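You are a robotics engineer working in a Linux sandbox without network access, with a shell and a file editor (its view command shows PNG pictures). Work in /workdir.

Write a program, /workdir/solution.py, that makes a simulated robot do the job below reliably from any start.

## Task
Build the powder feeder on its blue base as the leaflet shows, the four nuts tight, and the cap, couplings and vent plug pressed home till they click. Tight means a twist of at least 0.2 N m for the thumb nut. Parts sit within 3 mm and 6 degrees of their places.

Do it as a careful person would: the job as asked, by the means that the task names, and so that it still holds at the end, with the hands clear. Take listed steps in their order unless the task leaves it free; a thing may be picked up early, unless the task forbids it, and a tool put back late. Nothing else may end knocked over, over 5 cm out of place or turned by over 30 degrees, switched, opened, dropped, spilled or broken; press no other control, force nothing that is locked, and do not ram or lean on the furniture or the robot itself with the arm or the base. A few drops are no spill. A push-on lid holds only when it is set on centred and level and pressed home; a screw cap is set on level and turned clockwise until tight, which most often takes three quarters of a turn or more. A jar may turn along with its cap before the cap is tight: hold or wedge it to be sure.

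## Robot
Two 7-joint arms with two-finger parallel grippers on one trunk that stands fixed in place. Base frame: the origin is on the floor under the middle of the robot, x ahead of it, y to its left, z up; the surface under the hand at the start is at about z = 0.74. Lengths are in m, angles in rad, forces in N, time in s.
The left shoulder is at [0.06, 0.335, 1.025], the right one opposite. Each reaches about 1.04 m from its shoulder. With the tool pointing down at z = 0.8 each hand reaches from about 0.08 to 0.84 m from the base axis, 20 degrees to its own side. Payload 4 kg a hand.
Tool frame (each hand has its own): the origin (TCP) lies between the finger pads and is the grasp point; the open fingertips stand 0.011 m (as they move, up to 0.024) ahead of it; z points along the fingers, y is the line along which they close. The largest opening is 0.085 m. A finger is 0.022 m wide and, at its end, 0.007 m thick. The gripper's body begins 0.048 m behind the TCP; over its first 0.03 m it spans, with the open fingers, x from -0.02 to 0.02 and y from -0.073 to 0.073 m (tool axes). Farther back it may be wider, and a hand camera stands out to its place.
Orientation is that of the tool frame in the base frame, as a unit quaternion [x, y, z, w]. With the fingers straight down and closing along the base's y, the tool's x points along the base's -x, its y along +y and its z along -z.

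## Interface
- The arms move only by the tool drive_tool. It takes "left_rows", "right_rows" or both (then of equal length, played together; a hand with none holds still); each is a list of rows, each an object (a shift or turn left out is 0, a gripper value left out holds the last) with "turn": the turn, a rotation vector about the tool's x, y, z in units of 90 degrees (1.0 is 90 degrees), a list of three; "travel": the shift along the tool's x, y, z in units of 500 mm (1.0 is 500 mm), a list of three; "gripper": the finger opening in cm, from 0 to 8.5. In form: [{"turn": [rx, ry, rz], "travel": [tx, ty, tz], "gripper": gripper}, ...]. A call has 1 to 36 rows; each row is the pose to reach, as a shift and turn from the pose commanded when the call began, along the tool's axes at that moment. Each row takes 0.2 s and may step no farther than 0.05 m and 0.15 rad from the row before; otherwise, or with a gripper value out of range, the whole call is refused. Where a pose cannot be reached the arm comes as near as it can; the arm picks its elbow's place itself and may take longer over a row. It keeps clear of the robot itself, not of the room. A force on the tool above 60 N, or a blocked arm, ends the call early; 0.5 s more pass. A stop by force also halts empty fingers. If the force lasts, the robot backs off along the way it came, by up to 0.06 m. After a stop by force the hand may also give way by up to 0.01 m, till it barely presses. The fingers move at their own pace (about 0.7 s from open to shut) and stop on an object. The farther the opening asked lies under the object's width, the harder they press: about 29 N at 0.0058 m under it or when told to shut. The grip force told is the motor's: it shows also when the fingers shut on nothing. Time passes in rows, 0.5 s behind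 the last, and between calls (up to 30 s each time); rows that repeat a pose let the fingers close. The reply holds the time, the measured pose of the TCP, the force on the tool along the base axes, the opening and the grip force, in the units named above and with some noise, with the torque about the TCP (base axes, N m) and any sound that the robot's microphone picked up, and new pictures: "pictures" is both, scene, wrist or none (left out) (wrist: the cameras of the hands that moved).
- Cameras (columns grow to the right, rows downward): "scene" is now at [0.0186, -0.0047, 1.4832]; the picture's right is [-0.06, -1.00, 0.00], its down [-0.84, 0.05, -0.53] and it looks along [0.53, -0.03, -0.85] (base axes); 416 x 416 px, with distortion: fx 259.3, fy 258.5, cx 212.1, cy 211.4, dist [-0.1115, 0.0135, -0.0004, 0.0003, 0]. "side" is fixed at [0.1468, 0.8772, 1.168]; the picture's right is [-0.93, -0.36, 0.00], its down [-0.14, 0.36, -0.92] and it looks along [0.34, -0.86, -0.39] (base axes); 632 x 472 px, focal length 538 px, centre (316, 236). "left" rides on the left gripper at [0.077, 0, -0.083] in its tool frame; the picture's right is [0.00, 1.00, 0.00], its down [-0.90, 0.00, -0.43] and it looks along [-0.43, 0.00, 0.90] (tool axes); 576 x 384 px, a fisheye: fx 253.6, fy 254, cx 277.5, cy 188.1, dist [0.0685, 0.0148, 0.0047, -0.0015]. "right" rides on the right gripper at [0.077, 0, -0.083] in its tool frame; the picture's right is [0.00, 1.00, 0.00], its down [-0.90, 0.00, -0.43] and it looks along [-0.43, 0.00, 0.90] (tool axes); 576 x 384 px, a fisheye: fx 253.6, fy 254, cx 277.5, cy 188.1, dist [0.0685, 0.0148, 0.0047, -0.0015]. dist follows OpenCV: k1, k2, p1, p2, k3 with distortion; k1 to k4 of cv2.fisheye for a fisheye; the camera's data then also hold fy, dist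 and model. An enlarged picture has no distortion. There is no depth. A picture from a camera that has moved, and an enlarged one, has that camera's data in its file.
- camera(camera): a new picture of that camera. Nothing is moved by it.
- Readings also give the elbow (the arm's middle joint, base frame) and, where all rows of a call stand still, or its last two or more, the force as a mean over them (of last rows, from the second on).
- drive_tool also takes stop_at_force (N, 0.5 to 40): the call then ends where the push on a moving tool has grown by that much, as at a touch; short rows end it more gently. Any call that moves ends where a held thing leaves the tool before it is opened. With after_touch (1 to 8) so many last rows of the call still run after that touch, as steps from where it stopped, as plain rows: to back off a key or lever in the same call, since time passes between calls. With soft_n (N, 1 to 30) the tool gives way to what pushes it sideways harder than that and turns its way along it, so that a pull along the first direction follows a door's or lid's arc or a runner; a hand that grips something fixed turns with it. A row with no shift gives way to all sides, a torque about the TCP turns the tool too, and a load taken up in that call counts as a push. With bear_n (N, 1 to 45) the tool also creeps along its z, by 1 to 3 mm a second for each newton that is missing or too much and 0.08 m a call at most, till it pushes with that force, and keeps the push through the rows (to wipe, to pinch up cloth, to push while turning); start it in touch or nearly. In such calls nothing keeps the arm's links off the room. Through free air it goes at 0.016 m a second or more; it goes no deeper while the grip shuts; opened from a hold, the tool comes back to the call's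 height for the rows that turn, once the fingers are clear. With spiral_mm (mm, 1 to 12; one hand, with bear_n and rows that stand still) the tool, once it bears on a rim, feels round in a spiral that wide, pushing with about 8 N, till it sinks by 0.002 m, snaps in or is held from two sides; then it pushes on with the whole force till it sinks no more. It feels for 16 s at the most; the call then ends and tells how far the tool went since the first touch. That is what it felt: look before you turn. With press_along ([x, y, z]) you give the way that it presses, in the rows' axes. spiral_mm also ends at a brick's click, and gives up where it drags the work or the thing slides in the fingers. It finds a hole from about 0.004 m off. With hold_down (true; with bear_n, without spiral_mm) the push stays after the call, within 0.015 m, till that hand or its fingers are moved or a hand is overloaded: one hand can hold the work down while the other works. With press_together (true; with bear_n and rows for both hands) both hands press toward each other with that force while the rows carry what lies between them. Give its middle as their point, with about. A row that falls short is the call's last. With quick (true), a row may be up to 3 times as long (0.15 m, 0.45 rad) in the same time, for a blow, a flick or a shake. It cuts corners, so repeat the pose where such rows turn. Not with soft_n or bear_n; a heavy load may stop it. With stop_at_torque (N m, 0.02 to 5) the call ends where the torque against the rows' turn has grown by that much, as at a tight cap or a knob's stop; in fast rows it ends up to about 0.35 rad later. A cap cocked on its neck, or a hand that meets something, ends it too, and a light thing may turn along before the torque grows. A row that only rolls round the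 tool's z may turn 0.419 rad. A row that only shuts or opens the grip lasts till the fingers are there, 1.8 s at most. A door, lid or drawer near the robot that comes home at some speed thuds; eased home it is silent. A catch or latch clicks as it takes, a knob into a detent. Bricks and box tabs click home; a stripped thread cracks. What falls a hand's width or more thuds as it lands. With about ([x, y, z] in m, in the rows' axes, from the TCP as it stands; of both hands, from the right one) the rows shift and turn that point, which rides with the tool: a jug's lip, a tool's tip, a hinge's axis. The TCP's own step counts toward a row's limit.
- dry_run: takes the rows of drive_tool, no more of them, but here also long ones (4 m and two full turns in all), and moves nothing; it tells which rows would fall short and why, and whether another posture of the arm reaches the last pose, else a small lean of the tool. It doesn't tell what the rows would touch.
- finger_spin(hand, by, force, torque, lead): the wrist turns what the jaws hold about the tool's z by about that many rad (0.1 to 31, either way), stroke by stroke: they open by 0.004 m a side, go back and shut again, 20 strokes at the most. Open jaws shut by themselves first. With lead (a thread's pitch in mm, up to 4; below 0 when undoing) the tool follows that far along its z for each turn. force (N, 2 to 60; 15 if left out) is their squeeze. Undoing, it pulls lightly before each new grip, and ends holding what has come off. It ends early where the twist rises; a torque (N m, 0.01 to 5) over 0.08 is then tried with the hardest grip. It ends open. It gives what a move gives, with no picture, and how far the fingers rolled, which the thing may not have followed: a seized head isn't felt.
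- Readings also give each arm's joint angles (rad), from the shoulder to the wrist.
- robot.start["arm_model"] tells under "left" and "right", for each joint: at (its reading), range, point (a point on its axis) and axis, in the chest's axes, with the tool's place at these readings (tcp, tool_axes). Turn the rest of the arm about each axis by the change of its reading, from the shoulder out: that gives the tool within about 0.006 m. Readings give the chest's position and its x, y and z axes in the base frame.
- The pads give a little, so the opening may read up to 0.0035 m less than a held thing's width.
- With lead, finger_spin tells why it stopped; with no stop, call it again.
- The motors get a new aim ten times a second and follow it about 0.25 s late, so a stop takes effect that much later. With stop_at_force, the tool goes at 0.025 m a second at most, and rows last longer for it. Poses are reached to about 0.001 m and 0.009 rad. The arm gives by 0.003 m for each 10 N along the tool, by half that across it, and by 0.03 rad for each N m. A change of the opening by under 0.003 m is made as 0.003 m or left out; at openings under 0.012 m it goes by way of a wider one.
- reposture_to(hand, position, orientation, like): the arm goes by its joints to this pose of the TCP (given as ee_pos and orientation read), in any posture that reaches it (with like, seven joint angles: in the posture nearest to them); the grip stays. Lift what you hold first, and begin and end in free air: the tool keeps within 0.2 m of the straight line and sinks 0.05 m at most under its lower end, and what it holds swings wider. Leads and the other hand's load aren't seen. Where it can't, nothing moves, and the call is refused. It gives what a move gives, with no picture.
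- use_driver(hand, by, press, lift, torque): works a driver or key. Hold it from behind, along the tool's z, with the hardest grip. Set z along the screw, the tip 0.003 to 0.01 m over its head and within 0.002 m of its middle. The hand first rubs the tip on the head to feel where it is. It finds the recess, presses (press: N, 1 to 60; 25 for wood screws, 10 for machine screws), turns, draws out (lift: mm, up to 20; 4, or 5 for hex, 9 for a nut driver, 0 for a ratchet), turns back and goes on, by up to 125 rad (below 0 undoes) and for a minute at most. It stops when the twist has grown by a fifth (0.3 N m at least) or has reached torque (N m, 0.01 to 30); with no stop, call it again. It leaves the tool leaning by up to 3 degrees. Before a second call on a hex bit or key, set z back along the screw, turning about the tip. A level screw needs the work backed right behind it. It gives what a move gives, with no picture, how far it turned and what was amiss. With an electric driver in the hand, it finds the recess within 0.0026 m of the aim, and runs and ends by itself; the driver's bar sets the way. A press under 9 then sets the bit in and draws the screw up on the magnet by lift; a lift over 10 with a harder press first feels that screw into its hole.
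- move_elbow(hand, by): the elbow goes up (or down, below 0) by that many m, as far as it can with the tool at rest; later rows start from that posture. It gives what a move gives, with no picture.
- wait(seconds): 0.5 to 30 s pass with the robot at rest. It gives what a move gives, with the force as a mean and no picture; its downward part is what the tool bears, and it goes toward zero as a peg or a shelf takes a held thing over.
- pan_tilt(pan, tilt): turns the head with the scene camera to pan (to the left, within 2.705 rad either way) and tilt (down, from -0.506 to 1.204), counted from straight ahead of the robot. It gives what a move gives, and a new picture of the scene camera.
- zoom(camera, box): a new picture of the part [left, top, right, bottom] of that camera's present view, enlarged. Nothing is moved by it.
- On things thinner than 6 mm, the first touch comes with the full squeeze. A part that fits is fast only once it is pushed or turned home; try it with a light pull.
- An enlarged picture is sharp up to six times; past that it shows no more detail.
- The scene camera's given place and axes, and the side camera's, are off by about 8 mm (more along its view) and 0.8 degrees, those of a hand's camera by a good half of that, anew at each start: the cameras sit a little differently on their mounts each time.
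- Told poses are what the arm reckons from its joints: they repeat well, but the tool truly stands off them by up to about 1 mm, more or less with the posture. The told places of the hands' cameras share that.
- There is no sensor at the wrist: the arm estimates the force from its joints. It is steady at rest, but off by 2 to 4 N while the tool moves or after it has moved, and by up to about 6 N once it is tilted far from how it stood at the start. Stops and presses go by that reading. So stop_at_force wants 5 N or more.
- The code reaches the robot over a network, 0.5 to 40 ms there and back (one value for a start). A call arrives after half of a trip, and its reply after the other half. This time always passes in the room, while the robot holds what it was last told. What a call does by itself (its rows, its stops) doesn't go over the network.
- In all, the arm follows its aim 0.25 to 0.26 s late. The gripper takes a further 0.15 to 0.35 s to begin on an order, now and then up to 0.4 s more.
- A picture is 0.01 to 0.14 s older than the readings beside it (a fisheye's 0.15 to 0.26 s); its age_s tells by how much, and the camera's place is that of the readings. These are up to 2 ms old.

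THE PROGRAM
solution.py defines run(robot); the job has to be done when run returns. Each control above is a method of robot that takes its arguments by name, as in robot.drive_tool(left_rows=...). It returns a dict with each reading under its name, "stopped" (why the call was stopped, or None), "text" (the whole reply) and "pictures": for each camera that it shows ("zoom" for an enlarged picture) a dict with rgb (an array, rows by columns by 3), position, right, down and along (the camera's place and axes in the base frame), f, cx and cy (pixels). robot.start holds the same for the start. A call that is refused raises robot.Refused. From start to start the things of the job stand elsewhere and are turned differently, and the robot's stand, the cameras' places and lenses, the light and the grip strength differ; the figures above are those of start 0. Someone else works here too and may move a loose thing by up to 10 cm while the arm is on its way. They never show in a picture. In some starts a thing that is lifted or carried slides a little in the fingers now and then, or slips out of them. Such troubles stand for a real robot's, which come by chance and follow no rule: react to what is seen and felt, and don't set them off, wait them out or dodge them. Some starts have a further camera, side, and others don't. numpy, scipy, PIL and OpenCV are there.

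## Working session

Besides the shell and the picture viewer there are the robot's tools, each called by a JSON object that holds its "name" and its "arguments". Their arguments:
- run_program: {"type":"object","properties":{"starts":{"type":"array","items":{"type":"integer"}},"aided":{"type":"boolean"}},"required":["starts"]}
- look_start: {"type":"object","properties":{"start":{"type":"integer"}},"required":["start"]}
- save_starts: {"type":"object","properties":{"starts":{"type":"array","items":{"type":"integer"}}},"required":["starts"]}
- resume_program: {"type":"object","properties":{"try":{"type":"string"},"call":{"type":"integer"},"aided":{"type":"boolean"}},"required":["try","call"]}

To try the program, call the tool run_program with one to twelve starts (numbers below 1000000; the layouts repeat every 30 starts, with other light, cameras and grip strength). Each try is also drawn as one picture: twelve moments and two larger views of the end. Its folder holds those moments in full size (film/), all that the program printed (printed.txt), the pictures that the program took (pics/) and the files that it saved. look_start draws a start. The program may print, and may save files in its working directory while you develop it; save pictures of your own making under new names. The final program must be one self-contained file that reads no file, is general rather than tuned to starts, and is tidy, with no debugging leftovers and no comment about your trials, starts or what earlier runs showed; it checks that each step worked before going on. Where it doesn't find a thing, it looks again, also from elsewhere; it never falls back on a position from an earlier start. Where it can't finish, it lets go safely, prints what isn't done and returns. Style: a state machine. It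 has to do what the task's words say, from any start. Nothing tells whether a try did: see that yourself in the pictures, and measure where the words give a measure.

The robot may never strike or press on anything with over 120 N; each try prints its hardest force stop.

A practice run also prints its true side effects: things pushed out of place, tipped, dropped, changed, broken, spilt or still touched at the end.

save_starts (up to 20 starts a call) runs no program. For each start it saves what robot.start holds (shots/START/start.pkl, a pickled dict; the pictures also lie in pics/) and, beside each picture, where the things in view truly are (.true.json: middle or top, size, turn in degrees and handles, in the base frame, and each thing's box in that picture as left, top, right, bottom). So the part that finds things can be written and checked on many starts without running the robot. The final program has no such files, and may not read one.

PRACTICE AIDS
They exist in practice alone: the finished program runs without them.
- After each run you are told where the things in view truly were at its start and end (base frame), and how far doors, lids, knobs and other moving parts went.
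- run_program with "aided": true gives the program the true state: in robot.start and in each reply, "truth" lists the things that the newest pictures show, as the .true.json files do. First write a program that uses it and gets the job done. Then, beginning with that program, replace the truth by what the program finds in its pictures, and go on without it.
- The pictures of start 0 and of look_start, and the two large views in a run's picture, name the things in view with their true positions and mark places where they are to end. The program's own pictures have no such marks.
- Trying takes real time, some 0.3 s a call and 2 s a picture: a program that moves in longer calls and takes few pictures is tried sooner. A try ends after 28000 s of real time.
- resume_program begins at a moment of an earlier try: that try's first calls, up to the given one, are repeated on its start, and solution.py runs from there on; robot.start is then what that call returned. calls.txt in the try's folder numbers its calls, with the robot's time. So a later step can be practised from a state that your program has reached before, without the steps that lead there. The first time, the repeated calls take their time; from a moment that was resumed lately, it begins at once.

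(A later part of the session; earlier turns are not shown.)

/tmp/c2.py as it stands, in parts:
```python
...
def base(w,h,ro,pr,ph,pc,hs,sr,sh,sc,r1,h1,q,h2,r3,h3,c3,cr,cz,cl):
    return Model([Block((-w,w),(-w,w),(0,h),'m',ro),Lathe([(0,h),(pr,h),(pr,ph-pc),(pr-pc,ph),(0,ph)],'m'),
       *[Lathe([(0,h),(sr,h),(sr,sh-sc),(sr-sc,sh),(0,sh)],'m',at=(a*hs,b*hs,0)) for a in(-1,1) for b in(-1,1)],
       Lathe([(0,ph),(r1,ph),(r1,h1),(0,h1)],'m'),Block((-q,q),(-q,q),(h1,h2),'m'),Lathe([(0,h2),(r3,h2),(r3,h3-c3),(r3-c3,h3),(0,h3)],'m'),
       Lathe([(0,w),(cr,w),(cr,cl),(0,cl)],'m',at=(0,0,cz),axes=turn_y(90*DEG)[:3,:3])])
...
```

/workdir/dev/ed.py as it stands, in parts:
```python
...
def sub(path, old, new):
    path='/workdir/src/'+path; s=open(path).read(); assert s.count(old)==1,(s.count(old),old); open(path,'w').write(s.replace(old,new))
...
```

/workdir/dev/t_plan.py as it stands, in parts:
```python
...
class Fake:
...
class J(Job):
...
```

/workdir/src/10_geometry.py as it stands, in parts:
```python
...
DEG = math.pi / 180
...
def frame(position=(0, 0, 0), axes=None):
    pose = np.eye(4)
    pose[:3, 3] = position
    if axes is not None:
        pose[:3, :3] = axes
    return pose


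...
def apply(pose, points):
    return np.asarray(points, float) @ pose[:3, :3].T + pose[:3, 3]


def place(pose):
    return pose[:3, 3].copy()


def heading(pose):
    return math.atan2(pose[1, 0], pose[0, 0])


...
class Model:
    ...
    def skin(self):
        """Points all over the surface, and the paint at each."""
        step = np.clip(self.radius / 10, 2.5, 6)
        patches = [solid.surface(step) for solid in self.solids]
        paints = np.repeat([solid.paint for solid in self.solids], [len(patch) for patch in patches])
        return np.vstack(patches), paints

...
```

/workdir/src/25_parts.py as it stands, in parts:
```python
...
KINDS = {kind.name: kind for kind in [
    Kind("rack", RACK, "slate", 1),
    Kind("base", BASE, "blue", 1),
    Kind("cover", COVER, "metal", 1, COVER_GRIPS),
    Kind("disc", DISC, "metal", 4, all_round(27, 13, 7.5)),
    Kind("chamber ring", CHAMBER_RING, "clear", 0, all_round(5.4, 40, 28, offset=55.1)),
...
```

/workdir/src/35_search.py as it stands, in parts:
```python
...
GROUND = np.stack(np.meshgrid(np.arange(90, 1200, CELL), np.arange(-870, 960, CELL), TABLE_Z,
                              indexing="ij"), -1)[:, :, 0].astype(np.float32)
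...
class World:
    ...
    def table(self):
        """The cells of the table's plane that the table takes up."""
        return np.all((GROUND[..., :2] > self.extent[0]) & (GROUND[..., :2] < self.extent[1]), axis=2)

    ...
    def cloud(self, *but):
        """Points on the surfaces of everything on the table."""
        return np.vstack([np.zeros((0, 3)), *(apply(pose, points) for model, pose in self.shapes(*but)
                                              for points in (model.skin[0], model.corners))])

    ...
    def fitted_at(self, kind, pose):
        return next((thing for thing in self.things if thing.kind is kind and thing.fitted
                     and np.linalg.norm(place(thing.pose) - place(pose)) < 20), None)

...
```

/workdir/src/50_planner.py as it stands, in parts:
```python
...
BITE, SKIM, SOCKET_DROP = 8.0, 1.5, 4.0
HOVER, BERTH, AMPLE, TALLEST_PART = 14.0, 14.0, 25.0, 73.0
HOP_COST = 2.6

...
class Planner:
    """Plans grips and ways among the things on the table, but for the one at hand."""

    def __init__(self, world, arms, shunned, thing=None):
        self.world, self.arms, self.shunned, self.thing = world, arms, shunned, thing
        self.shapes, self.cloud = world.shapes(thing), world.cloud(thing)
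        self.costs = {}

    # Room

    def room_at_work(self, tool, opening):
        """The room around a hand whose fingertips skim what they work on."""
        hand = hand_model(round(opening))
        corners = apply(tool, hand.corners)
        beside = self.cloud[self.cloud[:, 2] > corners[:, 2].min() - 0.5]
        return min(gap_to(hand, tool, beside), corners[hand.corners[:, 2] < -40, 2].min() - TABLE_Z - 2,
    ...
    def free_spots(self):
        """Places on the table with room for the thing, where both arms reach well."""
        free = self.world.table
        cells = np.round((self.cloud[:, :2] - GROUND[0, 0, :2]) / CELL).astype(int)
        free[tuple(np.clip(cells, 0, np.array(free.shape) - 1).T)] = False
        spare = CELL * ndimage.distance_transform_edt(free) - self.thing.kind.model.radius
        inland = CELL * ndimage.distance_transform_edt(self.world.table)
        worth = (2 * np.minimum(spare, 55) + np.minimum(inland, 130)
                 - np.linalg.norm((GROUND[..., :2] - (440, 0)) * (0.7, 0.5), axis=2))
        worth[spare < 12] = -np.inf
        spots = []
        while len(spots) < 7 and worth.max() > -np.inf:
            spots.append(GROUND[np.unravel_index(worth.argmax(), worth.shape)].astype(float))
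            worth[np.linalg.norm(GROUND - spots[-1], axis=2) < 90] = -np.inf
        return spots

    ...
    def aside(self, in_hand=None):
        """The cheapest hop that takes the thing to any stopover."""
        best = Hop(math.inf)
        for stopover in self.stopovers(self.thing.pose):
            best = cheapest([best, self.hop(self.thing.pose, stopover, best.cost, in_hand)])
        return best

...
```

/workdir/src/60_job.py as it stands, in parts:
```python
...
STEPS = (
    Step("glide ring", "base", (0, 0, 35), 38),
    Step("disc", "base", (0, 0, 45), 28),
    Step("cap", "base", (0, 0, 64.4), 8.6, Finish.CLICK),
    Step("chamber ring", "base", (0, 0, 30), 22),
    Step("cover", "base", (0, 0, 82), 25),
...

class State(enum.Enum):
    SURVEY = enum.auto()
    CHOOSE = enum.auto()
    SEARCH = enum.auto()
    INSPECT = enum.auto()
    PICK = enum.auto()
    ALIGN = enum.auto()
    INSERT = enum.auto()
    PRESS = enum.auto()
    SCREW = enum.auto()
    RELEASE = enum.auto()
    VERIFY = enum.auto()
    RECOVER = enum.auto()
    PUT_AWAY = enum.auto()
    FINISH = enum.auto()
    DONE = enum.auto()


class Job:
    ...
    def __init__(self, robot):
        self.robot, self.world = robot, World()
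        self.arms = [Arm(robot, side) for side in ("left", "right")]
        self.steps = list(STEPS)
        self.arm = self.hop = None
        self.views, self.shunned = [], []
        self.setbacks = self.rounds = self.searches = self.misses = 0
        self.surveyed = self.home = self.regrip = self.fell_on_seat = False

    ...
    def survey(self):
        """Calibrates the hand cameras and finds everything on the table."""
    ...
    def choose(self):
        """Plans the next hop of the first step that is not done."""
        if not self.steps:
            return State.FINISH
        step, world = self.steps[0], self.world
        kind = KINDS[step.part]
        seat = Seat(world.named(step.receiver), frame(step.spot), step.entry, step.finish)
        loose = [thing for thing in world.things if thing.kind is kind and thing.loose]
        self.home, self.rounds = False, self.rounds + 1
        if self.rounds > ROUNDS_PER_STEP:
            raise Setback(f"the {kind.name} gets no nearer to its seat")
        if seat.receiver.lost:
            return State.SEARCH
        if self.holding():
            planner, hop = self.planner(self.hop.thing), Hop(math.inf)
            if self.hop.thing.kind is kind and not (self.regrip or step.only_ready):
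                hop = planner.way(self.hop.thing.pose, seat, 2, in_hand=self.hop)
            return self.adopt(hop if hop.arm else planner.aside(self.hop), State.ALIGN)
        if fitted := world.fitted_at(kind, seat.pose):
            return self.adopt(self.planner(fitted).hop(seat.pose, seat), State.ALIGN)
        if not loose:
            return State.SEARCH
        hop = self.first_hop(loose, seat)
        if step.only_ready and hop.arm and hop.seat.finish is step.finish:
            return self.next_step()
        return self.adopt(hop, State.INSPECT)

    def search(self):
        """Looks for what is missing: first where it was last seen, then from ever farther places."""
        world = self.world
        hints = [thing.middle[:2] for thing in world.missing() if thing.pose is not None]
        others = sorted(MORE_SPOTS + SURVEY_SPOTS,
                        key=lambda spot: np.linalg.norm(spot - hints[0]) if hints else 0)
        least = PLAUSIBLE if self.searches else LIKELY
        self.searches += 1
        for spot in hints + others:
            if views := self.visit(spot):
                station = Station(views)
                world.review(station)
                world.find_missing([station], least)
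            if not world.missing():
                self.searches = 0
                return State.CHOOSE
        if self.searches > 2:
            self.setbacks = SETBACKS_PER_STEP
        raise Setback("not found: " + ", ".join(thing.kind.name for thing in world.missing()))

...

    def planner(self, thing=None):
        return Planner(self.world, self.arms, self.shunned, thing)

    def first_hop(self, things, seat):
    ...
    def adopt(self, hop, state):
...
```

```bash
cd /workdir; cat src/25_parts.py src/40_arm.py
```

```text
# ---------------------------------------------------------------------------
# How the parts rest and how they are held
# ---------------------------------------------------------------------------


@dataclass(frozen=True)
class Grip:
    """A line along which the fingers may close on a part.

    It runs through the point (0, offset, height) along the part's y axis, turned by spin.
    The fingertips stay above floor. A rough grip is only good for shifting the part on the table.
    """

    width: float
    height: float
    floor: float
    offset: float = 0.0
    spin: float = 0.0
    rough: bool = False


def all_round(width, height, floor, offset=0.0):
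    return tuple(Grip(width, height, floor, offset, spin * DEG) for spin in range(0, 360, 15))


@dataclass(frozen=True, eq=False)
class Kind:
    """A kind of thing. It fits its place in so many turns about its axis; 0 stands for any.

    leans are the angles from upright at which it can also rest; sockets are its places in the rack.
    """

    name: str
    model: Model
    paint: str
    turns: int = 0
    grips: tuple = ()
    leans: tuple = ()
    sockets: tuple = ()

    @property
    def tippy(self):
        """Whether it needs a socket to stand safely."""
        return bool(self.sockets)

    @property
    def flat(self):
        """Whether it is low and small enough to hide under another part."""
        return self.model.high[2] < 21 and self.model.radius < 35

    def rests(self):
        """Its poses on a level surface through the origin, the upright one first."""
        found = []
        for lean in (0, *self.leans):
            for spin in [grip.spin for grip in self.grips] if lean % 180 and self.turns else (0,):
                pose = turn_y(lean * DEG) @ turn_z(-spin)
                found.append(frame(-apply(pose, self.model.middle) * [1, 1, 0]
                                   - Z * apply(pose, self.model.corners)[:, 2].min()) @ pose)
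        return found


def rack_socket(x, y, depth):
    return shift(x, y, RACK_TOP - depth)


STEM_SOCKETS = tuple(rack_socket(-32, y, 9) for y in (-68, -14, 40))
COVER_GRIPS = tuple(Grip(40, 22, 12, 30, spin * DEG, rough=spin != 0) for spin in range(-45, 46, 15))
SHOE_GRIPS = (Grip(28, 48.5, 43), Grip(22, 48.5, 43, spin=90 * DEG))

KINDS = {kind.name: kind for kind in [
    Kind("rack", RACK, "slate", 1),
    Kind("base", BASE, "blue", 1),
    Kind("cover", COVER, "metal", 1, COVER_GRIPS),
    Kind("disc", DISC, "metal", 4, all_round(27, 13, 7.5)),
    Kind("chamber ring", CHAMBER_RING, "clear", 0, all_round(5.4, 40, 28, offset=55.1)),
    Kind("lid", LID, "blue", 0, all_round(56, 14.5, 9.5), (90, 180)),
    Kind("sieve", SIEVE, "orange", 0, all_round(52, 15.5, 11.5), (90, 180)),
    Kind("funnel", FUNNEL, "metal", 0, all_round(58, 49, 40), (67, 180), (rack_socket(22, 78, 19),)),
    Kind("glide ring", GLIDE_RING, "white", 0, all_round(44, 5.5, 1.5), (90,)),
    Kind("sight tube", SIGHT_TUBE, "clear", 0, all_round(50, 43, 30), (90,)),
    Kind("white shoe", shoe("white"), "white", 2, SHOE_GRIPS, (85, 180)),
    Kind("black shoe", shoe("black"), "black", 2, SHOE_GRIPS, (85, 180)),
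    Kind("stirrer", STIRRER, "brass", 0, all_round(12, 66, 58), (74, 99), (rack_socket(22, 14, 16),)),
    Kind("green coupling", coupling("green"), "green", 0, all_round(16, 19, 11.5), (90, 180), STEM_SOCKETS),
    Kind("yellow coupling", coupling("yellow"), "yellow", 0, all_round(16, 19, 11.5), (90, 180), STEM_SOCKETS),
    Kind("nut", NUT, "brass", 0, all_round(27.6, 8.5, 3), (90, 180)),
    Kind("cap", CAP, "red", 0, all_round(18, 7.5, 2), (90, 180)),
    Kind("vent plug", VENT_PLUG, "black", 0, all_round(18, 15.5, 11), (90, 180), STEM_SOCKETS)]}


# ---------------------------------------------------------------------------
# Arms
# ---------------------------------------------------------------------------

DOWN = frame(axes=np.diag([-1.0, 1.0, -1.0]))
UPPER_ARM, FOREARM, ARM_RADIUS = 420.8, 314.5, 50.0
NEAREST, FARTHEST = 265.0, 731.0
ROW_SHIFT, ROW_TURN, ROWS_PER_CALL = 36.0, 0.13, 34
TOUCH = 10.0
SWIVEL, LAST_ROLL = 15 * DEG, 3.0


def pointing_down(position, yaw=0.0, tilt=0.0):
    """A tool pose with the camera toward the yaw; a tilt above 0 lifts the camera's side."""
    return level(position, yaw + math.pi) @ DOWN @ turn_y(tilt)


def straightened(pose, share=1.0):
    """A tool pose with that share of its lean taken out."""
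    lean = rotvec(swing(pose[:3, 2], -Z))
    return frame(place(pose), (turn(share * lean) @ pose)[:3, :3])


def between(start, end, step=ROW_SHIFT, extra_roll=0.0):
    """Poses from start (left out) to end: the tool's axis swings the short way while it rolls."""
    lean = rotvec(swing(start[:3, 2], end[:3, 2]))
    roll = heading(inverse(turn(lean) @ frame(axes=start[:3, :3])) @ end) + extra_roll
    travel = place(end) - place(start)
    count = max(1, math.ceil(np.linalg.norm(travel) / step),
                math.ceil(math.hypot(np.linalg.norm(lean), roll) / ROW_TURN))
    return [frame(place(start) + t * travel, (turn(t * lean) @ start @ turn_z(t * roll))[:3, :3])
            for t in np.arange(1, count + 1) / count]


def stepped(start, path, step):
    """A path with poses filled in, so that no shift is longer than a step."""
    return [pose for a, b in zip([start, *path], path) for pose in between(a, b, step)]


class Arm:
    """One arm with its hand and camera."""

    def __init__(self, robot, side):
        self.robot, self.side = robot, side
        self.outward = 1 if side == "left" else -1
        chest = frame(1000 * np.array(robot.start["chest position"]), np.array(robot.start["chest axes"]).T)
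        self.shoulder = apply(chest, 1000 * np.array(robot.start["arm_model"][side]["point"][1]))
        self.parked = pointing_down((420, self.outward * 600, 1030), self.outward * 30 * DEG)
        self.mount, self.mount_support, self.wood = TOLD_MOUNT, 0.0, None
        self.load, self.clicked = None, False
        self.note(robot.start)
        self.aim = self.pose
        self.lens = View(robot.start["pictures"][side])
        self.camera_offset = place(self.lens.tool) - place(self.pose)

    def note(self, reply):
        def reading(name):
            return np.array(reply[f"{self.side}_{name}"], float)

        self.pose = frame(1000 * reading("ee_pos"), Rotation.from_quat(reading("orientation")).as_matrix())
        self.opening = 1000 * float(reading("grip_width"))
        self.elbow, self.joints = 1000 * reading("elbow"), reading("joint angles")
        self.clicked |= any(sound in str(reply.get("heard")) for sound in ("snap", "click"))
        self.stopped, self.still = reply["stopped"], False

    # What the arm can do

    def to_wrist(self, pose):
        return pose[..., :3, 3] - WRIST_BEHIND * pose[..., :3, 2] - self.shoulder

    def swivel(self):
        """How far the elbow is swung outward from its highest place."""
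        ahead = unit(self.to_wrist(self.pose))
        left, upper = unit(np.cross(Z, ahead)), self.elbow - self.shoulder
        return math.atan2(self.outward * left @ upper, np.cross(ahead, left) @ upper)

    def to_elbow(self, to_wrist, swivel):
        distance = np.linalg.norm(to_wrist, axis=-1, keepdims=True)
        ahead = to_wrist / distance
        along = np.clip((UPPER_ARM ** 2 - FOREARM ** 2 + distance ** 2) / (2 * distance), 0, UPPER_ARM - 0.01)
        left = unit(np.cross(Z, ahead))
        up = np.cos(swivel) * np.cross(ahead, left) + np.sin(swivel) * self.outward * left
        return along * ahead + np.sqrt(UPPER_ARM ** 2 - along ** 2) * up

    def sweep(self, pose):
        """Points along the arm at a tool pose, for every place that the robot may pick for the elbow."""
        to_wrist = self.to_wrist(pose)
        elbows = self.to_elbow(to_wrist, np.arange(-96, 97, 12)[:, None] * DEG)
        return self.shoulder + np.vstack([*np.linspace(elbows / 2, elbows, 6), *np.linspace(elbows, to_wrist, 10)])

    def usual_joints(self, pose):
        """The joint angles, one row for each joint, that reach tool poses with the elbow in its usual place."""
        to_wrist = self.to_wrist(pose)
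        elbow = self.to_elbow(to_wrist, SWIVEL)
        links = [Z, unit(elbow), unit(to_wrist - elbow), pose[..., :3, 2]]
        hinges = [Y, *(unit(np.cross(a, b)) for a, b in zip(links, links[1:])), -pose[..., :3, 1]]
        rolls = [self.outward * np.arctan2(dot(np.cross(a, b), link), dot(a, b))
                 for a, b, link in zip(hinges, hinges[1:], links)]
        bends = [np.arccos(np.clip(dot(a, b), -1, 1)) for a, b in zip(links, links[1:])]
        return np.array([-rolls[0], bends[0], rolls[1], bends[1], rolls[2], bends[2], rolls[3]])

    @property
    def twisted(self):
        """Whether the arm has drifted far from its usual posture."""
        return (abs(self.swivel() - SWIVEL) > 35 * DEG or self.joints[1] < 0
                or abs(self.joints[0] - self.usual_joints(self.pose)[0]) > 1.4)

    def farthest_roll(self, path):
        """How far the hand's roll gets from the middle of its range on a path from here."""
        rolls = np.unwrap([self.joints[6], *self.usual_joints(np.array([self.pose, *path]))[6]])
        return np.abs(rolls[2:]).max()

    def strain(self, pose):
        """0 for easy tool poses, rising to 1 where the arm's range ends."""
        to_wrist = self.to_wrist(pose)
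        distance = np.linalg.norm(to_wrist, axis=-1)
        twist, bend, roll = np.abs(self.usual_joints(pose)[4:])
        return np.max([0 * distance, 1 + (distance - FARTHEST) / 70, 1 + (NEAREST - distance) / 120,
                       (280 - np.linalg.norm(to_wrist[..., :2], axis=-1)) / 150,
                       (-self.outward * to_wrist[..., 1] - 480) / 200,
                       (twist - 1.2) / 0.9, (bend - 1.55) / 0.42, (0.85 - bend) / 0.5,
                       (roll - 1.6) / 1.1], axis=0)

    def effort(self, pose):
        """The cost of tool poses; infinite for those out of range."""
        strain = self.strain(pose)
        return np.where(strain <= 1, 4 * strain ** 3 + 0.03 * self.usual_joints(pose)[6] ** 2, np.inf)

    def within_reach(self, pose):
        to_wrist = self.to_wrist(pose)
        distance = np.linalg.norm(to_wrist)
        return frame(to_wrist * (np.clip(distance, NEAREST, FARTHEST + 1) / distance - 1)) @ pose

    # Motion

    def miss(self, pose):
        return apart(self.pose, pose)

    def drive(self, path, opening=None, **options):
        """Runs along poses that lie one row apart. True unless a call was stopped."""
        while path:
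            origin = self.pose
            if self.miss(self.aim) < 2.5:
                lag = inverse(self.pose) @ self.aim
                origin = self.pose @ frame(place(lag) / 2) @ turn(rotvec(lag) / 2)
            rows = []
            for pose in path[:ROWS_PER_CALL]:
                change = inverse(origin) @ pose
                rotation = rotvec(change)
                if np.linalg.norm(rotation) > 2.9:
                    break
                rows.append({"travel": (place(change) / 500).tolist(), "turn": (rotation / (90 * DEG)).tolist()})
            if opening is not None:
                rows[0]["gripper"] = min(opening, WIDEST) / 10
            self.aim, path = path[len(rows) - 1], path[len(rows):]
            self.note(self.robot.drive_tool(**{f"{self.side}_rows": rows}, **options))
            if self.stopped or path and self.miss(self.aim) > 15:
                self.aim = self.pose
                return False
            if path:
                path = between(self.pose, path[0]) + path[1:]
        return True

    def move(self, pose, step=ROW_SHIFT, **options):
        return self.drive(between(self.pose, self.within_reach(pose), step), **options)

    def creep(self, pose):
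        """Moves gently; False where the hand met something on the way."""
        return self.move(pose, 3.0, stop_at_force=TOUCH)

    def stay(self, rows, **options):
        self.note(self.robot.drive_tool(**{f"{self.side}_rows": rows}, **options))

    def set_opening(self, opening):
        self.stay([{"gripper": min(opening, WIDEST) / 10}])

    def press(self, force, seconds=2.4, **options):
        """Bears straight down with a force."""
        self.stay([{"travel": [0, 0, 0]}] * round(seconds / 0.2), bear_n=force,
                  press_along=(-self.pose[2, :3]).tolist(), **options)
        self.aim = self.pose

    def spin(self, angle, **options):
        """Turns what the fingers hold, stroke by stroke; gives how far they rolled."""
        reply = self.robot.finger_spin(hand=self.side, by=float(angle), **options)
        self.note(reply)
        self.aim = self.pose
        return float(reply.get("fingers rolled", 0.0))

    def reposture(self, pose):
        """Swings by the joints to a pose, in the usual posture. False if the robot refuses that."""
        like = np.clip(self.usual_joints(pose), -LAST_ROLL, LAST_ROLL)
        try:
            self.note(self.robot.reposture_to(hand=self.side, position=(place(pose) / 1000).tolist(), like=like.tolist(),
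                                              orientation=Rotation.from_matrix(pose[:3, :3]).as_quat().tolist()))
        except self.robot.Refused:
            return False
        self.aim = self.pose
        return True

    # Sight

    def look(self, point, radius, past_load=True):
        """A list with an enlarged picture of a ball around a point; empty if the camera does not face it."""
        if not self.still:
            self.note(self.robot.wait(seconds=0.5))
            self.still = True
        local = apply(inverse(self.pose @ self.mount), point)
        middle = self.lens.image_of(local)
        if local[2] < 20 or not self.lens.contains(middle, -20):
            return []
        half = np.clip(self.lens.focal[0] * math.atan2(radius, np.linalg.norm(local)), 44, 150)
        middle = np.clip(middle, half, self.lens.size - half)
        box = np.concatenate([middle - half, middle + half]).round().astype(int).tolist()
        picture = dict(self.robot.zoom(camera=self.side, box=box)["pictures"]["zoom"])
        self.camera_offset += 0.3 * (place(View(picture).tool) - place(self.pose) - self.camera_offset)
        picture["position"] = np.array(picture["position"]) - self.camera_offset / 1000
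        riders = [(gripper(self.opening), np.eye(4)), *([self.load] if self.load and past_load else [])]
        return [View(picture, self.mount, riders, self.wood)]

    def calibrate(self):
        """Finds how the camera sits on the hand from pictures of the finger pads, and keeps the best fit."""
        shots = []
        for opening in (50, 28, WIDEST):
            self.set_opening(opening)
            view, = self.look(apply(self.pose, Z * (fingertip(opening) - 20)), opening / 2 + 22)
            view.riders = []
            view.set_mount(TOLD_MOUNT)
            shots.append((view, Model([PadEdges(self.opening)])))
        view, pads = shots[0]
        grid = lattice(10, 1, (X, Y, Z))
        found = grid[scan(pads, [view.tool], [view], grid, 1.2).argmax()]
        mount = frame(-found @ view.tool[:3, :3]) @ TOLD_MOUNT
        spread, total = np.array([5, 5, 5, 0.015, 0.015, 0.015]), np.zeros(6)
        for reach in (2, 1.5, 1, 0.7, 0.5, 0.4, 0.3):
            rows, offsets, weights = [], [], []
            for view, pads in shots:
                view.set_mount(mount)
                outline = Outline(view, pads, view.tool)
                pixels = max(reach * outline.scale, 1.5)
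                offset, weight = outline.offsets(pixels)
                axes = np.kron(np.eye(2), view.tool[:3, :3]) * spread
                rows.append(-outline.slopes(view.eye) @ axes / pixels)
                offsets.append(offset / pixels)
                weights.append(weight)
            change = robust_step(np.vstack(rows), np.concatenate(offsets), np.concatenate(weights), total)
            total += change
            mount = moved(mount, change * spread)
        fit = min(support(pads, view.tool, [view]) for view, pads in shots)
        if fit > self.mount_support:
            self.mount, self.mount_support = mount, fit
```

```bash
cd /workdir; cat src/35_search.py
```

```text
# ---------------------------------------------------------------------------
# Finding things on the table
# ---------------------------------------------------------------------------

CELL = 3.0
GROUND = np.stack(np.meshgrid(np.arange(90, 1200, CELL), np.arange(-870, 960, CELL), TABLE_Z,
                              indexing="ij"), -1)[:, :, 0].astype(np.float32)
PLAUSIBLE, LIKELY, CERTAIN = 0.38, 0.52, 0.7


def peaks(values, gap, least):
    """Indices of the local maxima of a map, gap cells apart at least."""
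    size = 2 * int(gap) + 1
    tops = (values >= cv2.dilate(values, np.ones((size, size), np.uint8))) & (values > least)
    return [tuple(index) for index in np.argwhere(tops)]


def overlap(a, b):
    """Whether two shapes, (model, pose) pairs, would lie well inside each other."""
    (small, small_pose), (large, large_pose) = sorted((a, b), key=lambda shape: shape[0].radius)
    relative = inverse(large_pose) @ small_pose
    if np.linalg.norm(apply(relative, small.middle) - large.middle) > small.radius + large.radius:
        return False
    return np.mean(large.distance(apply(relative, small.skin[0])) < -2.5) > 0.3


@dataclass(eq=False)
class Find:
    """A pose at which a station seems to show a thing, and how well, from 0 to 1."""

    kind: Kind
    pose: np.ndarray
    station: "Station"
    score: float

    @property
    def middle(self):
        return apply(self.pose, self.kind.model.middle)

    def claims(self, other):
        """Whether this find takes up the pixels that the other one rests on."""
        behind = other.station.along_sight(apply(other.pose, other.kind.model.skin[0]), 0.0)
        covered = hidden(other.station.eye, behind, [(self.kind.model, self.pose)])
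        gap = np.linalg.norm(self.middle - other.middle)
        return covered.mean() > 0.4 or gap < 0.6 * min(self.kind.model.radius, other.kind.model.radius)


def best_find(finds):
    return max(finds, key=lambda find: find.score)


class Station:
    """The views from one place."""

    def __init__(self, views):
        self.views, self.eye = views, views[0].eye

    def ground(self):
        """Which cells of the table's plane the views show, and their tints."""
        seen, tints = np.zeros(GROUND.shape[:2], bool), np.zeros((*GROUND.shape[:2], 4), np.float32)
        for view in self.views:
            shown = view.shows(GROUND.reshape(-1, 3)).reshape(seen.shape)
            tints[shown] = view.tint_at(GROUND[shown])
            seen |= shown
        return seen, tints

    def paint_map(self, paint, area=True):
        seen, tints = self.ground
        found = np.zeros(seen.shape, np.float32)
        found[seen & area] = likeness(tints[seen & area], paint)
        return found

    def along_sight(self, points, z):
        """Where the sight lines through the points are at the height z."""
        return self.eye + (points - self.eye) * (z - self.eye[2]) / (points[..., 2:] - self.eye[2])

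    def floor_behind(self, point, known):
        """The height at which the sight lines around a point of the table first meet something."""
        rays = circle(point, 7, 10, fewest=8)[0] - self.eye
        hits = [model.hit(apply(inverse(pose), self.eye), rays @ pose[:3, :3]).min() for model, pose in known]
        return self.eye[2] + min([1.0, *hits]) * rays[0, 2]

    def views_of(self, point, radius=0.0):
        return [view for view in self.views if view.contains(view.project(point), -radius * view.scale(point))]

    def share_shown(self, model, pose, known):
        points = apply(pose, model.skin[0][::3])
        return float(np.any([view.shows(points, known) for view in self.views], axis=0).mean())

    def judge(self, kind, pose, known):
        model = kind.model
        shown = self.share_shown(model, pose, known)
        if shown < 0.3 or any(overlap((model, pose), shape) for shape in known):
            return Find(kind, pose, self, 0.0)
        views = self.views_of(apply(pose, model.middle), model.radius)
        colour = min(1, 0.2 + 1.3 * paint_match(model, pose, views, known))
        usual = 1.0 if pose[2, 2] > -0.9 else 0.9
        return Find(kind, pose, self, support(model, pose, views, known) * colour * min(1, 0.4 + shown) * usual)

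    def best_of(self, kind, poses, known, reach, keep=1):
        """Shifts and fits the poses, and gives the likeliest one."""
        model = kind.model
        views = self.views_of(apply(poses[0], model.middle), 0.7 * model.radius)
        step = np.clip(model.radius / 14, 1.2, 6)
        grid = lattice(reach, step)
        scores = scan(model, poses, views, grid, step, known)
        fitted = [polish(model, frame(grid[scores[k].argmax()]) @ poses[k], views, (step, step, 0, 0, 0, 0.1),
                         known, reaches=(1.5 * step, 0.8 * step, 1.0, 0.5))
                  for k in np.argsort(-scores.max(1))[:keep]]
        return best_find([self.judge(kind, pose, known) for pose in fitted])

    def follow(self, kind, point, floor, known):
        """The best of the ways in which a thing may rest on the sight line through a point."""
        finds = []
        for rest in kind.rests:
            spot = self.along_sight(point, floor + apply(rest, kind.model.middle)[2]) * [1, 1, 0] + floor * Z
            span = 360 if abs(rest[2, 2]) < 0.99 else 360 // kind.turns if kind.turns else 1
            yaws = np.arange(0, span, 6 if kind.model.radius > 80 else 12) * DEG
            finds.append(self.best_of(kind, [level(spot, yaw) @ rest for yaw in yaws], known,
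                                      0.45 * kind.model.radius + 3, keep=2))
            if finds[-1].score > CERTAIN:
                break
        return best_find(finds)


def table_extent(stations):
    """The table top's least and greatest x and y."""
    wood = np.max([station.paint_map("wood") for station in stations], axis=0) > 0.5
    labels, _ = ndimage.label(ndimage.binary_opening(wood, iterations=2))
    wood = labels == np.bincount(labels[labels > 0]).argmax()
    rows, columns = (np.flatnonzero(count > 0.2 * count.max()) for count in (wood.sum(1), wood.sum(0)))
    return GROUND[rows[0], columns[0], :2], GROUND[rows[-1], columns[-1], :2]


def find_leaflet(stations):
    """The leaflet's pose, from the straight line on which its paper meets the table."""
    count = np.sum([station.ground[0] for station in stations], axis=0).astype(np.float32)
    wood, white, grey = (sum(station.paint_map(paint) for station in stations) / np.maximum(count, 1)
                         for paint in ("wood", "white", "metal"))
    paper, seen = np.maximum(white, grey), np.minimum(count, 1)
    offsets = np.stack(np.meshgrid(*[np.arange(-255, 256, CELL)] * 2, 0, indexing="ij"), -1)[:, :, 0]

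    def mean(values, area):
        total, shown = (cv2.filter2D(image, -1, area / area.sum(), borderType=cv2.BORDER_CONSTANT)
                        for image in (values, seen))
        return total / np.maximum(shown, 0.5)

    best, found = 0.4, None
    for yaw in np.arange(-21, 21.1, 1.5) * DEG:
        behind, aside = offsets @ bearing(yaw), np.abs(offsets @ bearing(yaw + 90 * DEG)) - LEAFLET_WIDTH / 2
        score = (mean(paper, (aside < 0) & (np.abs(behind - 8) < 8))
                 * mean(wood, (aside < 0) & (np.abs(behind + 8) < 8))
                 * mean(paper, (aside < 0) & (np.abs(behind - 80) < 60))
                 * (0.2 + mean(wood, (np.abs(aside - 20) < 15) & (np.abs(behind - 8) < 8))))
        if score.max() > best:
            best, spot = score.max(), GROUND[np.unravel_index(score.argmax(), score.shape)]
            found = level(spot, yaw) @ turn_y(LEAFLET_LEAN)
    return found


class Search:
    """Finds things in the views of some stations, beside or on top of the shapes that are known."""

    def __init__(self, stations, known, table):
        self.stations, self.known = stations, []
        self.bare = {station: station.ground[0] & table for station in stations}
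        self.covered = {station: np.zeros_like(table) for station in stations}
        for shape in known:
            self.explain(shape)

    def explain(self, shape):
        self.known.append(shape)
        for station, bare in self.bare.items():
            behind = hidden(station.eye, GROUND[bare], [shape])
            self.covered[station][bare] = behind & (shape[0] is not LEAFLET)
            bare[bare] = ~behind

    def clues(self, kind, station, on_top):
        """Strength and place, on the table's plane, of what might be such a thing."""
        radius = kind.model.radius
        area = (self.covered if on_top else self.bare)[station]
        blobs = cv2.GaussianBlur(station.paint_map(kind.paint, area), (0, 0), 0.4 * radius / CELL)
        found = [(blobs[index], GROUND[index]) for index in peaks(blobs, 0.5 * radius / CELL, 0.1)]
        if kind.paint == "clear" and not on_top:
            found += [clue for view in station.views for clue in self.rim_clues(kind, station, view)]
        return found

    @staticmethod
    def rim_clues(kind, station, view):
        """Clues from edges alone, for an upright thing that has hardly any colour."""
        middle = view.on_level(view.size / 2, TABLE_Z)
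        grid = lattice(0.55 * view.size[0] / view.scale(middle), CELL)
        side = math.isqrt(len(grid))
        scores = scan(kind.model, [level(middle)], [view], grid, CELL).astype(np.float32).reshape(side, side)
        middles = (middle + kind.model.middle + grid).reshape(side, side, 3)
        return [(3 * scores[index], station.along_sight(middles[index], TABLE_Z))
                for index in peaks(scores, 0.7 * kind.model.radius / CELL, 0.15)]

    def second_opinion(self, find):
        """The find with its score averaged over all the stations that show its place."""
        scores, weights = [], []
        for station in self.stations:
            shown = station.share_shown(find.kind.model, find.pose, self.known)
            if station is find.station or shown > 0.6:
                seen = find if station is find.station else station.best_of(find.kind, [find.pose], self.known, 5)
                scores.append(seen.score)
                weights.append(shown ** 2 + 0.01)
        return replace(find, score=float(np.average(scores, weights=weights)))

    def right_way_round(self, find):
        """The find in that quarter turn in which its marks are seen."""
        model = find.kind.model
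        marks = CONNECTOR if model is BASE else model

        def evidence(pose):
            others = [(model, pose), *self.known]
            seen = [station.views_of(place(pose), model.radius) for station in self.stations]
            return sum(support(marks, pose, views, others) * paint_match(marks, pose, views, others) for views in seen)

        pose = max((find.pose @ turn_z(k * 90 * DEG) for k in range(4)), key=evidence)
        return find.station.judge(find.kind, pose, self.known)

    def candidates(self, kind, places=(), wanted=1, floor=TABLE_Z):
        """Finds of one kind, at the given places and at the clues; with no floor, on top of other things."""
        finds = [station.best_of(kind, [pose], self.known, 3)
                 for pose in places for station in self.stations if station.views_of(place(pose))]
        clues = [(strength * unit(station.eye - point)[2], station, point)
                 for station in self.stations for strength, point in self.clues(kind, station, floor is None)]
        tries = 0
        for _, station, point in sorted(clues, key=lambda clue: -clue[0]):
            good = [find.middle for find in finds if find.score > CERTAIN]
            if len(good) >= wanted or tries >= 12 + 2 * wanted:
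                break
            if all(np.linalg.norm(station.along_sight(point, middle[2]) - middle) > kind.model.radius
                   for middle in good):
                finds.append(station.follow(kind, point, floor or station.floor_behind(point, self.known),
                                            self.known))
                tries += 1
        if finds and kind.turns == 1:
            finds = [self.right_way_round(best_find(finds))]
        return [self.second_opinion(find) for find in finds if find.score > PLAUSIBLE and self.is_new(find)]

    def is_new(self, find):
        """Whether a find is more than a second sight of a known thing."""
        return all(np.linalg.norm(apply(pose, model.middle) - find.middle) > 1.4 * model.radius
                   for model, pose in self.known if model is find.kind.model)


# ---------------------------------------------------------------------------
# What is known of the table
# ---------------------------------------------------------------------------


@dataclass(eq=False)
class Thing:
    """A thing, where it was last seen and from where. The fitted ones are built on the base."""

    kind: Kind
    pose: np.ndarray = None
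    eye: np.ndarray = None
    lost: bool = True
    held: bool = False
    fitted: bool = False
    thread_left: float = 0.0

    @property
    def shape(self):
        return self.kind.model, self.pose

    @property
    def middle(self):
        return apply(self.pose, self.kind.model.middle)

    @property
    def heights(self):
        """Its lowest and its highest z."""
        z = apply(self.pose, self.kind.model.corners)[:, 2]
        return z.min(), z.max()

    @property
    def sight(self):
        """The shift that takes it 1 mm higher on the line along which it was seen."""
        return (self.eye - self.middle) / (self.eye - self.middle)[2]

    @property
    def upright(self):
        return self.pose[2, 2] > 0.9

    @property
    def yaw_play(self):
        """How far a fit may turn it about the vertical; not at all where that would not show."""
        return 0.05 if self.kind.turns or abs(self.pose[2, 2]) < 0.9 else 0.0

    @property
    def loose(self):
        return bool(self.kind.grips) and not (self.lost or self.held or self.fitted)


class World:
    def __init__(self):
        self.things = [Thing(kind) for kind in KINDS.values() for _ in range(4 if kind.name == "nut" else 1)]
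        self.rack, self.base, self.cover = self.named("rack"), self.named("base"), self.named("cover")
        self.base.fitted = True
        self.leaflet, self.mirages = None, []
        self.extent = GROUND[0, 0, :2], GROUND[-1, -1, :2]

    @property
    def feeder(self):
        """The widest part of the feeder, by which the whole is told."""
        return self.cover if self.cover.fitted else self.base

    def named(self, name):
        return next(thing for thing in self.things if thing.kind.name == name)

    @property
    def table(self):
        """The cells of the table's plane that the table takes up."""
        return np.all((GROUND[..., :2] > self.extent[0]) & (GROUND[..., :2] < self.extent[1]), axis=2)

    def tokens(self):
        """The things that can be told by their looks."""
        return [thing for thing in self.things if not thing.held and (thing is self.feeder or not thing.fitted)]

    def missing(self):
        return [thing for thing in self.tokens() if thing.lost]

    def shapes(self, *but):
        found = [thing.shape for thing in self.things if not (thing.lost or thing.held or thing in but)]
        return found if self.leaflet is None else [*found, (LEAFLET, self.leaflet)]

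    def cloud(self, *but):
        """Points on the surfaces of everything on the table."""
        return np.vstack([np.zeros((0, 3)), *(apply(pose, points) for model, pose in self.shapes(*but)
                                              for points in (model.skin[0], model.corners))])

    def joined(self, thing):
        return [other for other in self.things if other is thing or other.fitted and thing.fitted]

    def found(self, thing, pose):
        """Takes a new pose of a thing; what is built on the base moves as one."""
        change = np.eye(4) if thing.pose is None else pose @ inverse(thing.pose)
        for other in self.joined(thing):
            other.pose, other.lost = pose if other is thing else change @ other.pose, False

    def lose(self, thing):
        for other in self.joined(thing):
            other.lost = True

    def doubt(self, thing):
        """Takes a thing for lost, and asks for more proof before finding it in the same place again."""
        self.mirages.append((thing.kind, thing.middle))
        self.lose(thing)

    def burden(self, thing):
        """A loose thing that lies on top of this one, or None."""
        return next((other for other in self.things if other.loose and other is not thing
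                     and other.heights[0] > thing.middle[2]
                     and np.linalg.norm((other.middle - thing.middle)[:2]) < thing.kind.model.radius), None)

    def fitted_at(self, kind, pose):
        return next((thing for thing in self.things if thing.kind is kind and thing.fitted
                     and np.linalg.norm(place(thing.pose) - place(pose)) < 20), None)

    def sockets(self, kind):
        return [] if self.rack.lost else [self.rack.pose @ socket for socket in kind.sockets]

    def likely_places(self, kind):
        return self.sockets(kind) + [thing.pose for thing in self.missing()
                                     if thing.kind is kind and thing.pose is not None]

    def review(self, station):
        """Takes those things for lost that a station should show well and does not."""
        for thing in self.tokens():
            if not thing.lost and station.share_shown(*thing.shape, self.shapes(*self.joined(thing))) > 0.9:
                if station.best_of(thing.kind, [thing.pose], self.shapes(thing), 5).score < 0.6 * PLAUSIBLE:
                    self.lose(thing)

    def find_missing(self, stations, least):
        """Looks for the large things in turn, for the small ones together, and last for those in a pile."""
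        search = Search(stations, self.shapes(), self.table)
        for thing in self.missing():
            if thing.kind.model.radius > 45:
                floor = thing.pose[2, 3] if thing is self.cover and thing.fitted else TABLE_Z
                self.assign(search, search.candidates(thing.kind, floor=floor), least)
        kinds = [thing.kind for thing in self.missing() if thing.kind.model.radius <= 45]
        self.assign(search, [find for kind in dict.fromkeys(kinds)
                             for find in search.candidates(kind, self.likely_places(kind), kinds.count(kind))], least)
        for top in self.things:
            if top.loose and not top.upright:
                self.find_beneath(top, search, least)
        kinds = dict.fromkeys(thing.kind for thing in self.missing() if thing.kind.grips and not thing.fitted)
        self.assign(search, [find for kind in kinds for find in search.candidates(kind, floor=None)], least + 0.1)

    def find_beneath(self, top, search, least):
        """Tries whether a lying thing rests on a missing flat one, and so is higher than it seemed."""
        for kind in dict.fromkeys(thing.kind for thing in self.missing() if thing.kind.flat):
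            lifted = replace(top, pose=frame((TABLE_Z + kind.model.high[2] - top.heights[0]) * top.sight) @ top.pose)
            under, known = level((*lifted.middle[:2], TABLE_Z)), [*self.shapes(top), lifted.shape]
            finds = [station.best_of(kind, [under], known, 0.8 * kind.model.radius)
                     for station in search.stations if station.views_of(place(under))]
            if any(find.score > least and search.is_new(find) for find in finds):
                top.pose = lifted.pose
                return self.assign(search, [best_find(finds)], least)

    def assign(self, search, finds, least):
        taken = []
        for find in sorted(finds, key=lambda find: -find.score):
            thing = next((thing for thing in self.missing() if thing.kind is find.kind), None)
            doubt = sum(0.1 for kind, middle in self.mirages
                        if kind is find.kind and np.linalg.norm(middle - find.middle) < 8)
            if thing and find.score > least + doubt and not any(other.claims(find) for other in taken):
                self.found(thing, find.pose)
                thing.eye = find.station.eye
                taken.append(find)
                search.explain(thing.shape)
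```

```bash
cd /workdir; cat /tmp/p2.txt | tail -20; cat > /tmp/t22.py <<'E'
exec(open('/workdir/dev/devlib.py').read())
P,ext,leaf=pickle.load(open('/workdir/dev/worlds/22.pkl','rb'))
w=World()
for t,p in zip(w.things,P):
    if p is not None: print(f'{t.kind.name:16s}',np.round(place(p)),np.round(p[:3,2],2), round(heading(p)/DEG))
print(ext)
E
python /tmp/t22.py; ls shots/22/pics
```

```text
The feeder is built.
   hops 27 cpu 45 sim 741
== 22
Setback in choose: there is no grip for the part
Traceback (most recent call last):
  File "/workdir/dev/t_plan.py", line 59, in <module>
    t0=time.time(); T[0]=0; print('==',S); JOB=J(Fake()); JOB.run(); print('   hops',JOB.n,'cpu %.0f'%(time.time()-t0),'sim %.0f'%T[0],flush=True)
                                                          ~~~~~~~^^
  File "/workdir/src/60_job.py", line 92, in run
    state = getattr(self, state.name.lower())()
  File "/workdir/src/60_job.py", line 161, in search
    if views := self.visit(spot):
                ~~~~~~~~~~^^^^^^
  File "/workdir/src/60_job.py", line 525, in visit
    for view in self.arm.look((spot[0] + dx, spot[1] + dy, TABLE_Z), 140)]
                ~~~~~~~~~~~~~^^^^^^^^^^^^^^^^^^^^^^^^^^^^^^^^^^^^^^^^^^^^
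  File "/workdir/src/40_arm.py", line 208, in look
    self.note(self.robot.wait(seconds=0.5))
              ^^^^^^^^^^^^^^^
AttributeError: 'Fake' object has no attribute 'wait'
000_left.json
000_left.png
000_left.true.json
000_right.json
000_right.png
000_right.true.json
000_scene.json
000_scene.png
000_scene.true.json
000_side.json
000_side.png
000_side.true.jsonTraceback (most recent call last):
  File "/tmp/t22.py", line 5, in <module>
    if p is not None: print(f'{t.kind.name:16s}',np.round(place(p)),np.round(p[:3,2],2), round(heading(p)/DEG))
                                                          ~~~~~^^^
  File "/workdir/src/10_geometry.py", line 73, in place
    return pose[:3, 3].copy()
           ~~~~^^^^^^^
TypeError: 'int' object is not subscriptable
```

```bash
cd /workdir; cat > /tmp/t22.py <<'E'
exec(open('/workdir/dev/devlib.py').read())
P,ext,leaf=pickle.load(open('/workdir/dev/worlds/22.pkl','rb'))
w=World()
for i,t in enumerate(w.things):
    p=P[i]
    if p is not None: print(f'{t.kind.name:16s}',np.round(place(p)),np.round(p[:3,2],2), round(heading(p)/DEG))
print(ext)
E
python /tmp/t22.py; ps aux | grep t_plan | head -3
```

```text
rack             [ 704. -112.  740.] [0. 0. 1.] 0
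base             [632. 149. 739.] [0. 0. 1.] -89
cover            [497. 383. 740.] [0. 0. 1.] -90
disc             [568. 546. 740.] [0. 0. 1.] 0
chamber ring     [652. 349. 740.] [0. 0. 1.] 0
lid              [ 686. -320.  740.] [0. 0. 1.] 0
sieve            [ 586. -138.  740.] [0. 0. 1.] 0
funnel           [463. -60. 740.] [0. 0. 1.] 0
glide ring       [504. 256. 740.] [0. 0. 1.] 0
sight tube       [706. 472. 740.] [0. 0. 1.] 0
white shoe       [772. -56. 740.] [0. 0. 1.] 169
black shoe       [ 773. -233.  740.] [0. 0. 1.] 45
stirrer          [ 448. -125.  740.] [0. 0. 1.] 0
green coupling   [741. 185. 748.] [-0.67 -0.75  0.  ] -132
yellow coupling  [ 607. -303.  748.] [0.77 0.63 0.  ] 39
nut              [ 567. -352.  740.] [0. 0. 1.] 0
nut              [ 418. -215.  740.] [0. 0. 1.] 0
nut              [612.   7. 740.] [0. 0. 1.] 0
nut              [ 604. -233.  740.] [0. 0. 1.] 0
cap              [836. -30. 740.] [0. 0. 1.] 0
vent plug        [ 495. -190.  749.] [-0.9   0.44  0.  ] 154
(array([ 402., -498.], dtype=float32), array([1050.,  738.], dtype=float32))
agent     6997  0.0  0.0   7696  3256 ?        S    04:15   0:00 timeout 1500 python dev/t_plan.py q 5 6 7 8 9 10 11 12
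agent     7286  0.0  0.0   4320  2664 ?        S    04:23   0:00 grep t_plan
```

View /workdir/shots/22/pics/000_scene.png

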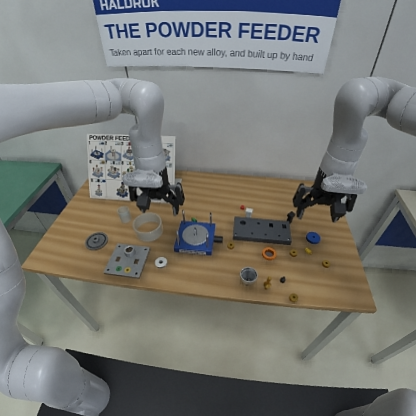

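```bash
cd /workdir; python - <<'E'
exec(open('/workdir/dev/ed.py').read())
sub('50_planner.py','''    """Plans grips and ways among the things on the table, but for the one at hand."""

    def __init__(self, world, arms, shunned, thing=None):
        self.world, self.arms, self.shunned, self.thing = world, arms, shunned, thing
        self.shapes, self.cloud = world.shapes(thing), world.cloud(thing)
        self.costs = {}
''','''    """Plans grips and ways among the things on the table, but for the one at hand, and any foreseen shapes."""

    def __init__(self, world, arms, shunned, thing=None, foreseen=()):
        self.world, self.arms, self.shunned, self.thing = world, arms, shunned, thing
        self.shapes, self.costs = [*world.shapes(thing), *foreseen], {}
        self.cloud = np.vstack([np.zeros((0, 3)), *(apply(pose, points) for model, pose in self.shapes
                                                    for points in (model.skin[0], model.corners))])
''')
sub('35_search.py','''    def cloud(self, *but):
        """Points on the surfaces of everything on the table."""
        return np.vstack([np.zeros((0, 3)), *(apply(pose, points) for model, pose in self.shapes(*but)
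                                              for points in (model.skin[0], model.corners))])

''','')
sub('50_planner.py','''        worth = (2 * np.minimum(spare, 55) + np.minimum(inland, 130)
''','''        from_feeder = np.linalg.norm((GROUND - place(self.world.base.pose))[..., :2], axis=2)
        worth = (2 * np.minimum(spare, 55) + np.minimum(inland, 130) + np.minimum(from_feeder, FEEDER_YARD)
''')
sub('50_planner.py','''HOVER, BERTH, AMPLE, TALLEST_PART = 14.0, 14.0, 25.0, 73.0
''','''HOVER, BERTH, AMPLE, TALLEST_PART, FEEDER_YARD = 14.0, 14.0, 25.0, 73.0, 200.0
''')
sub('60_job.py','''    CHOOSE = enum.auto()
''','''    CHOOSE = enum.auto()
    LOOK_AHEAD = enum.auto()
''')
sub('60_job.py','''        self.views, self.shunned = [], []
''','''        self.views, self.shunned, self.unchecked = [], [], list(self.world.things)
''')
sub('60_job.py','''        if fitted := world.fitted_at(kind, seat.pose):
''','''        if self.unchecked:
            return State.LOOK_AHEAD
        if fitted := world.fitted_at(kind, seat.pose):
''')
sub('60_job.py','''    def search(self):
''','''    def look_ahead(self):
        """Moves those parts into the open that the growing feeder would hem in."""
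        while self.unchecked and self.setbacks < 5:
            thing = self.unchecked[0]
            if thing.loose and np.linalg.norm(thing.middle - self.world.base.middle) < FEEDER_YARD:
                now = self.planner(thing).aside()
                if self.planner(thing, feeder_before(thing.kind, self.world.base)).aside().cost > now.cost + HOP_COST:
                    return self.adopt(now, State.INSPECT)
            self.unchecked.pop(0)
        self.unchecked, self.setbacks, self.rounds = [], 0, 0
        return State.CHOOSE

    def search(self):
''')
sub('60_job.py','''    def planner(self, thing=None):
        return Planner(self.world, self.arms, self.shunned, thing)
''','''    def planner(self, thing=None, foreseen=()):
        return Planner(self.world, self.arms, self.shunned, thing, foreseen)
''')
sub('60_job.py','''class State(enum.Enum):
''','''def feeder_before(kind, base):
    """The shapes that will stand on the base when the turn of a kind of part comes."""
    poses, shapes = {"base": base.pose}, []
    for step in itertools.takewhile(lambda step: step.part != kind.name, STEPS):
        if not step.only_ready:
            poses[step.part] = poses[step.receiver] @ frame(step.spot)
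            shapes.append((KINDS[step.part].model, poses[step.part]))
    return shapes


class State(enum.Enum):
''')
E
grep -n "\.cloud(" src/* dev/*.py; cat > /tmp/t23.py <<'E'
exec(open('/workdir/dev/t_plan.py').read().split("VERB=sys.argv")[0])
for S in map(int,sys.argv[1:]):
    t0=time.time(); JOB=j=J(Fake()); j.survey(); print('==',S)
    for t in j.world.things:
        d=np.linalg.norm(t.middle-j.world.base.middle)
        if t.loose and d<230:
            a=j.planner(t).aside(); b=j.planner(t,feeder_before(t.kind,j.world.base)).aside()
            if b.cost>a.cost+.5 or a.cost>4: print(f'   {t.kind.name:16s} d{d:.0f} now {a.cost:.1f} later {b.cost:.1f}',flush=True)
    print('   cpu',round(time.time()-t0))
E
python /tmp/t23.py 22 1 2 3 4 5 6 7 8 9 10 11 12 13 14 15 16 17 18 19 20 21 23 25
```

```text
== 22
   green coupling   d117 now 4.5 later inf
   cpu 11
== 1
   cpu 6
== 2
   cpu 14
== 3
   cpu 9
== 4
   cpu 13
== 5
   nut              d144 now 4.8 later 4.8
   nut              d144 now 4.8 later 4.8
   cpu 26
== 6
   cpu 13
== 7
   cpu 20
== 8
   cpu 8
== 9
   cpu 11
== 10
   cpu 4
== 11
   cpu 6
== 12
   cpu 11
== 13
   cpu 20
== 14
   cpu 7
== 15
   cpu 7
== 16
   cpu 7
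== 17
   cpu 3
== 18
   cpu 11
== 19
   cpu 11
== 20
   cpu 14
== 21
   cpu 12
== 23
   cpu 6
== 25
   green coupling   d106 now 1.3 later 2.3
   cpu 13
```

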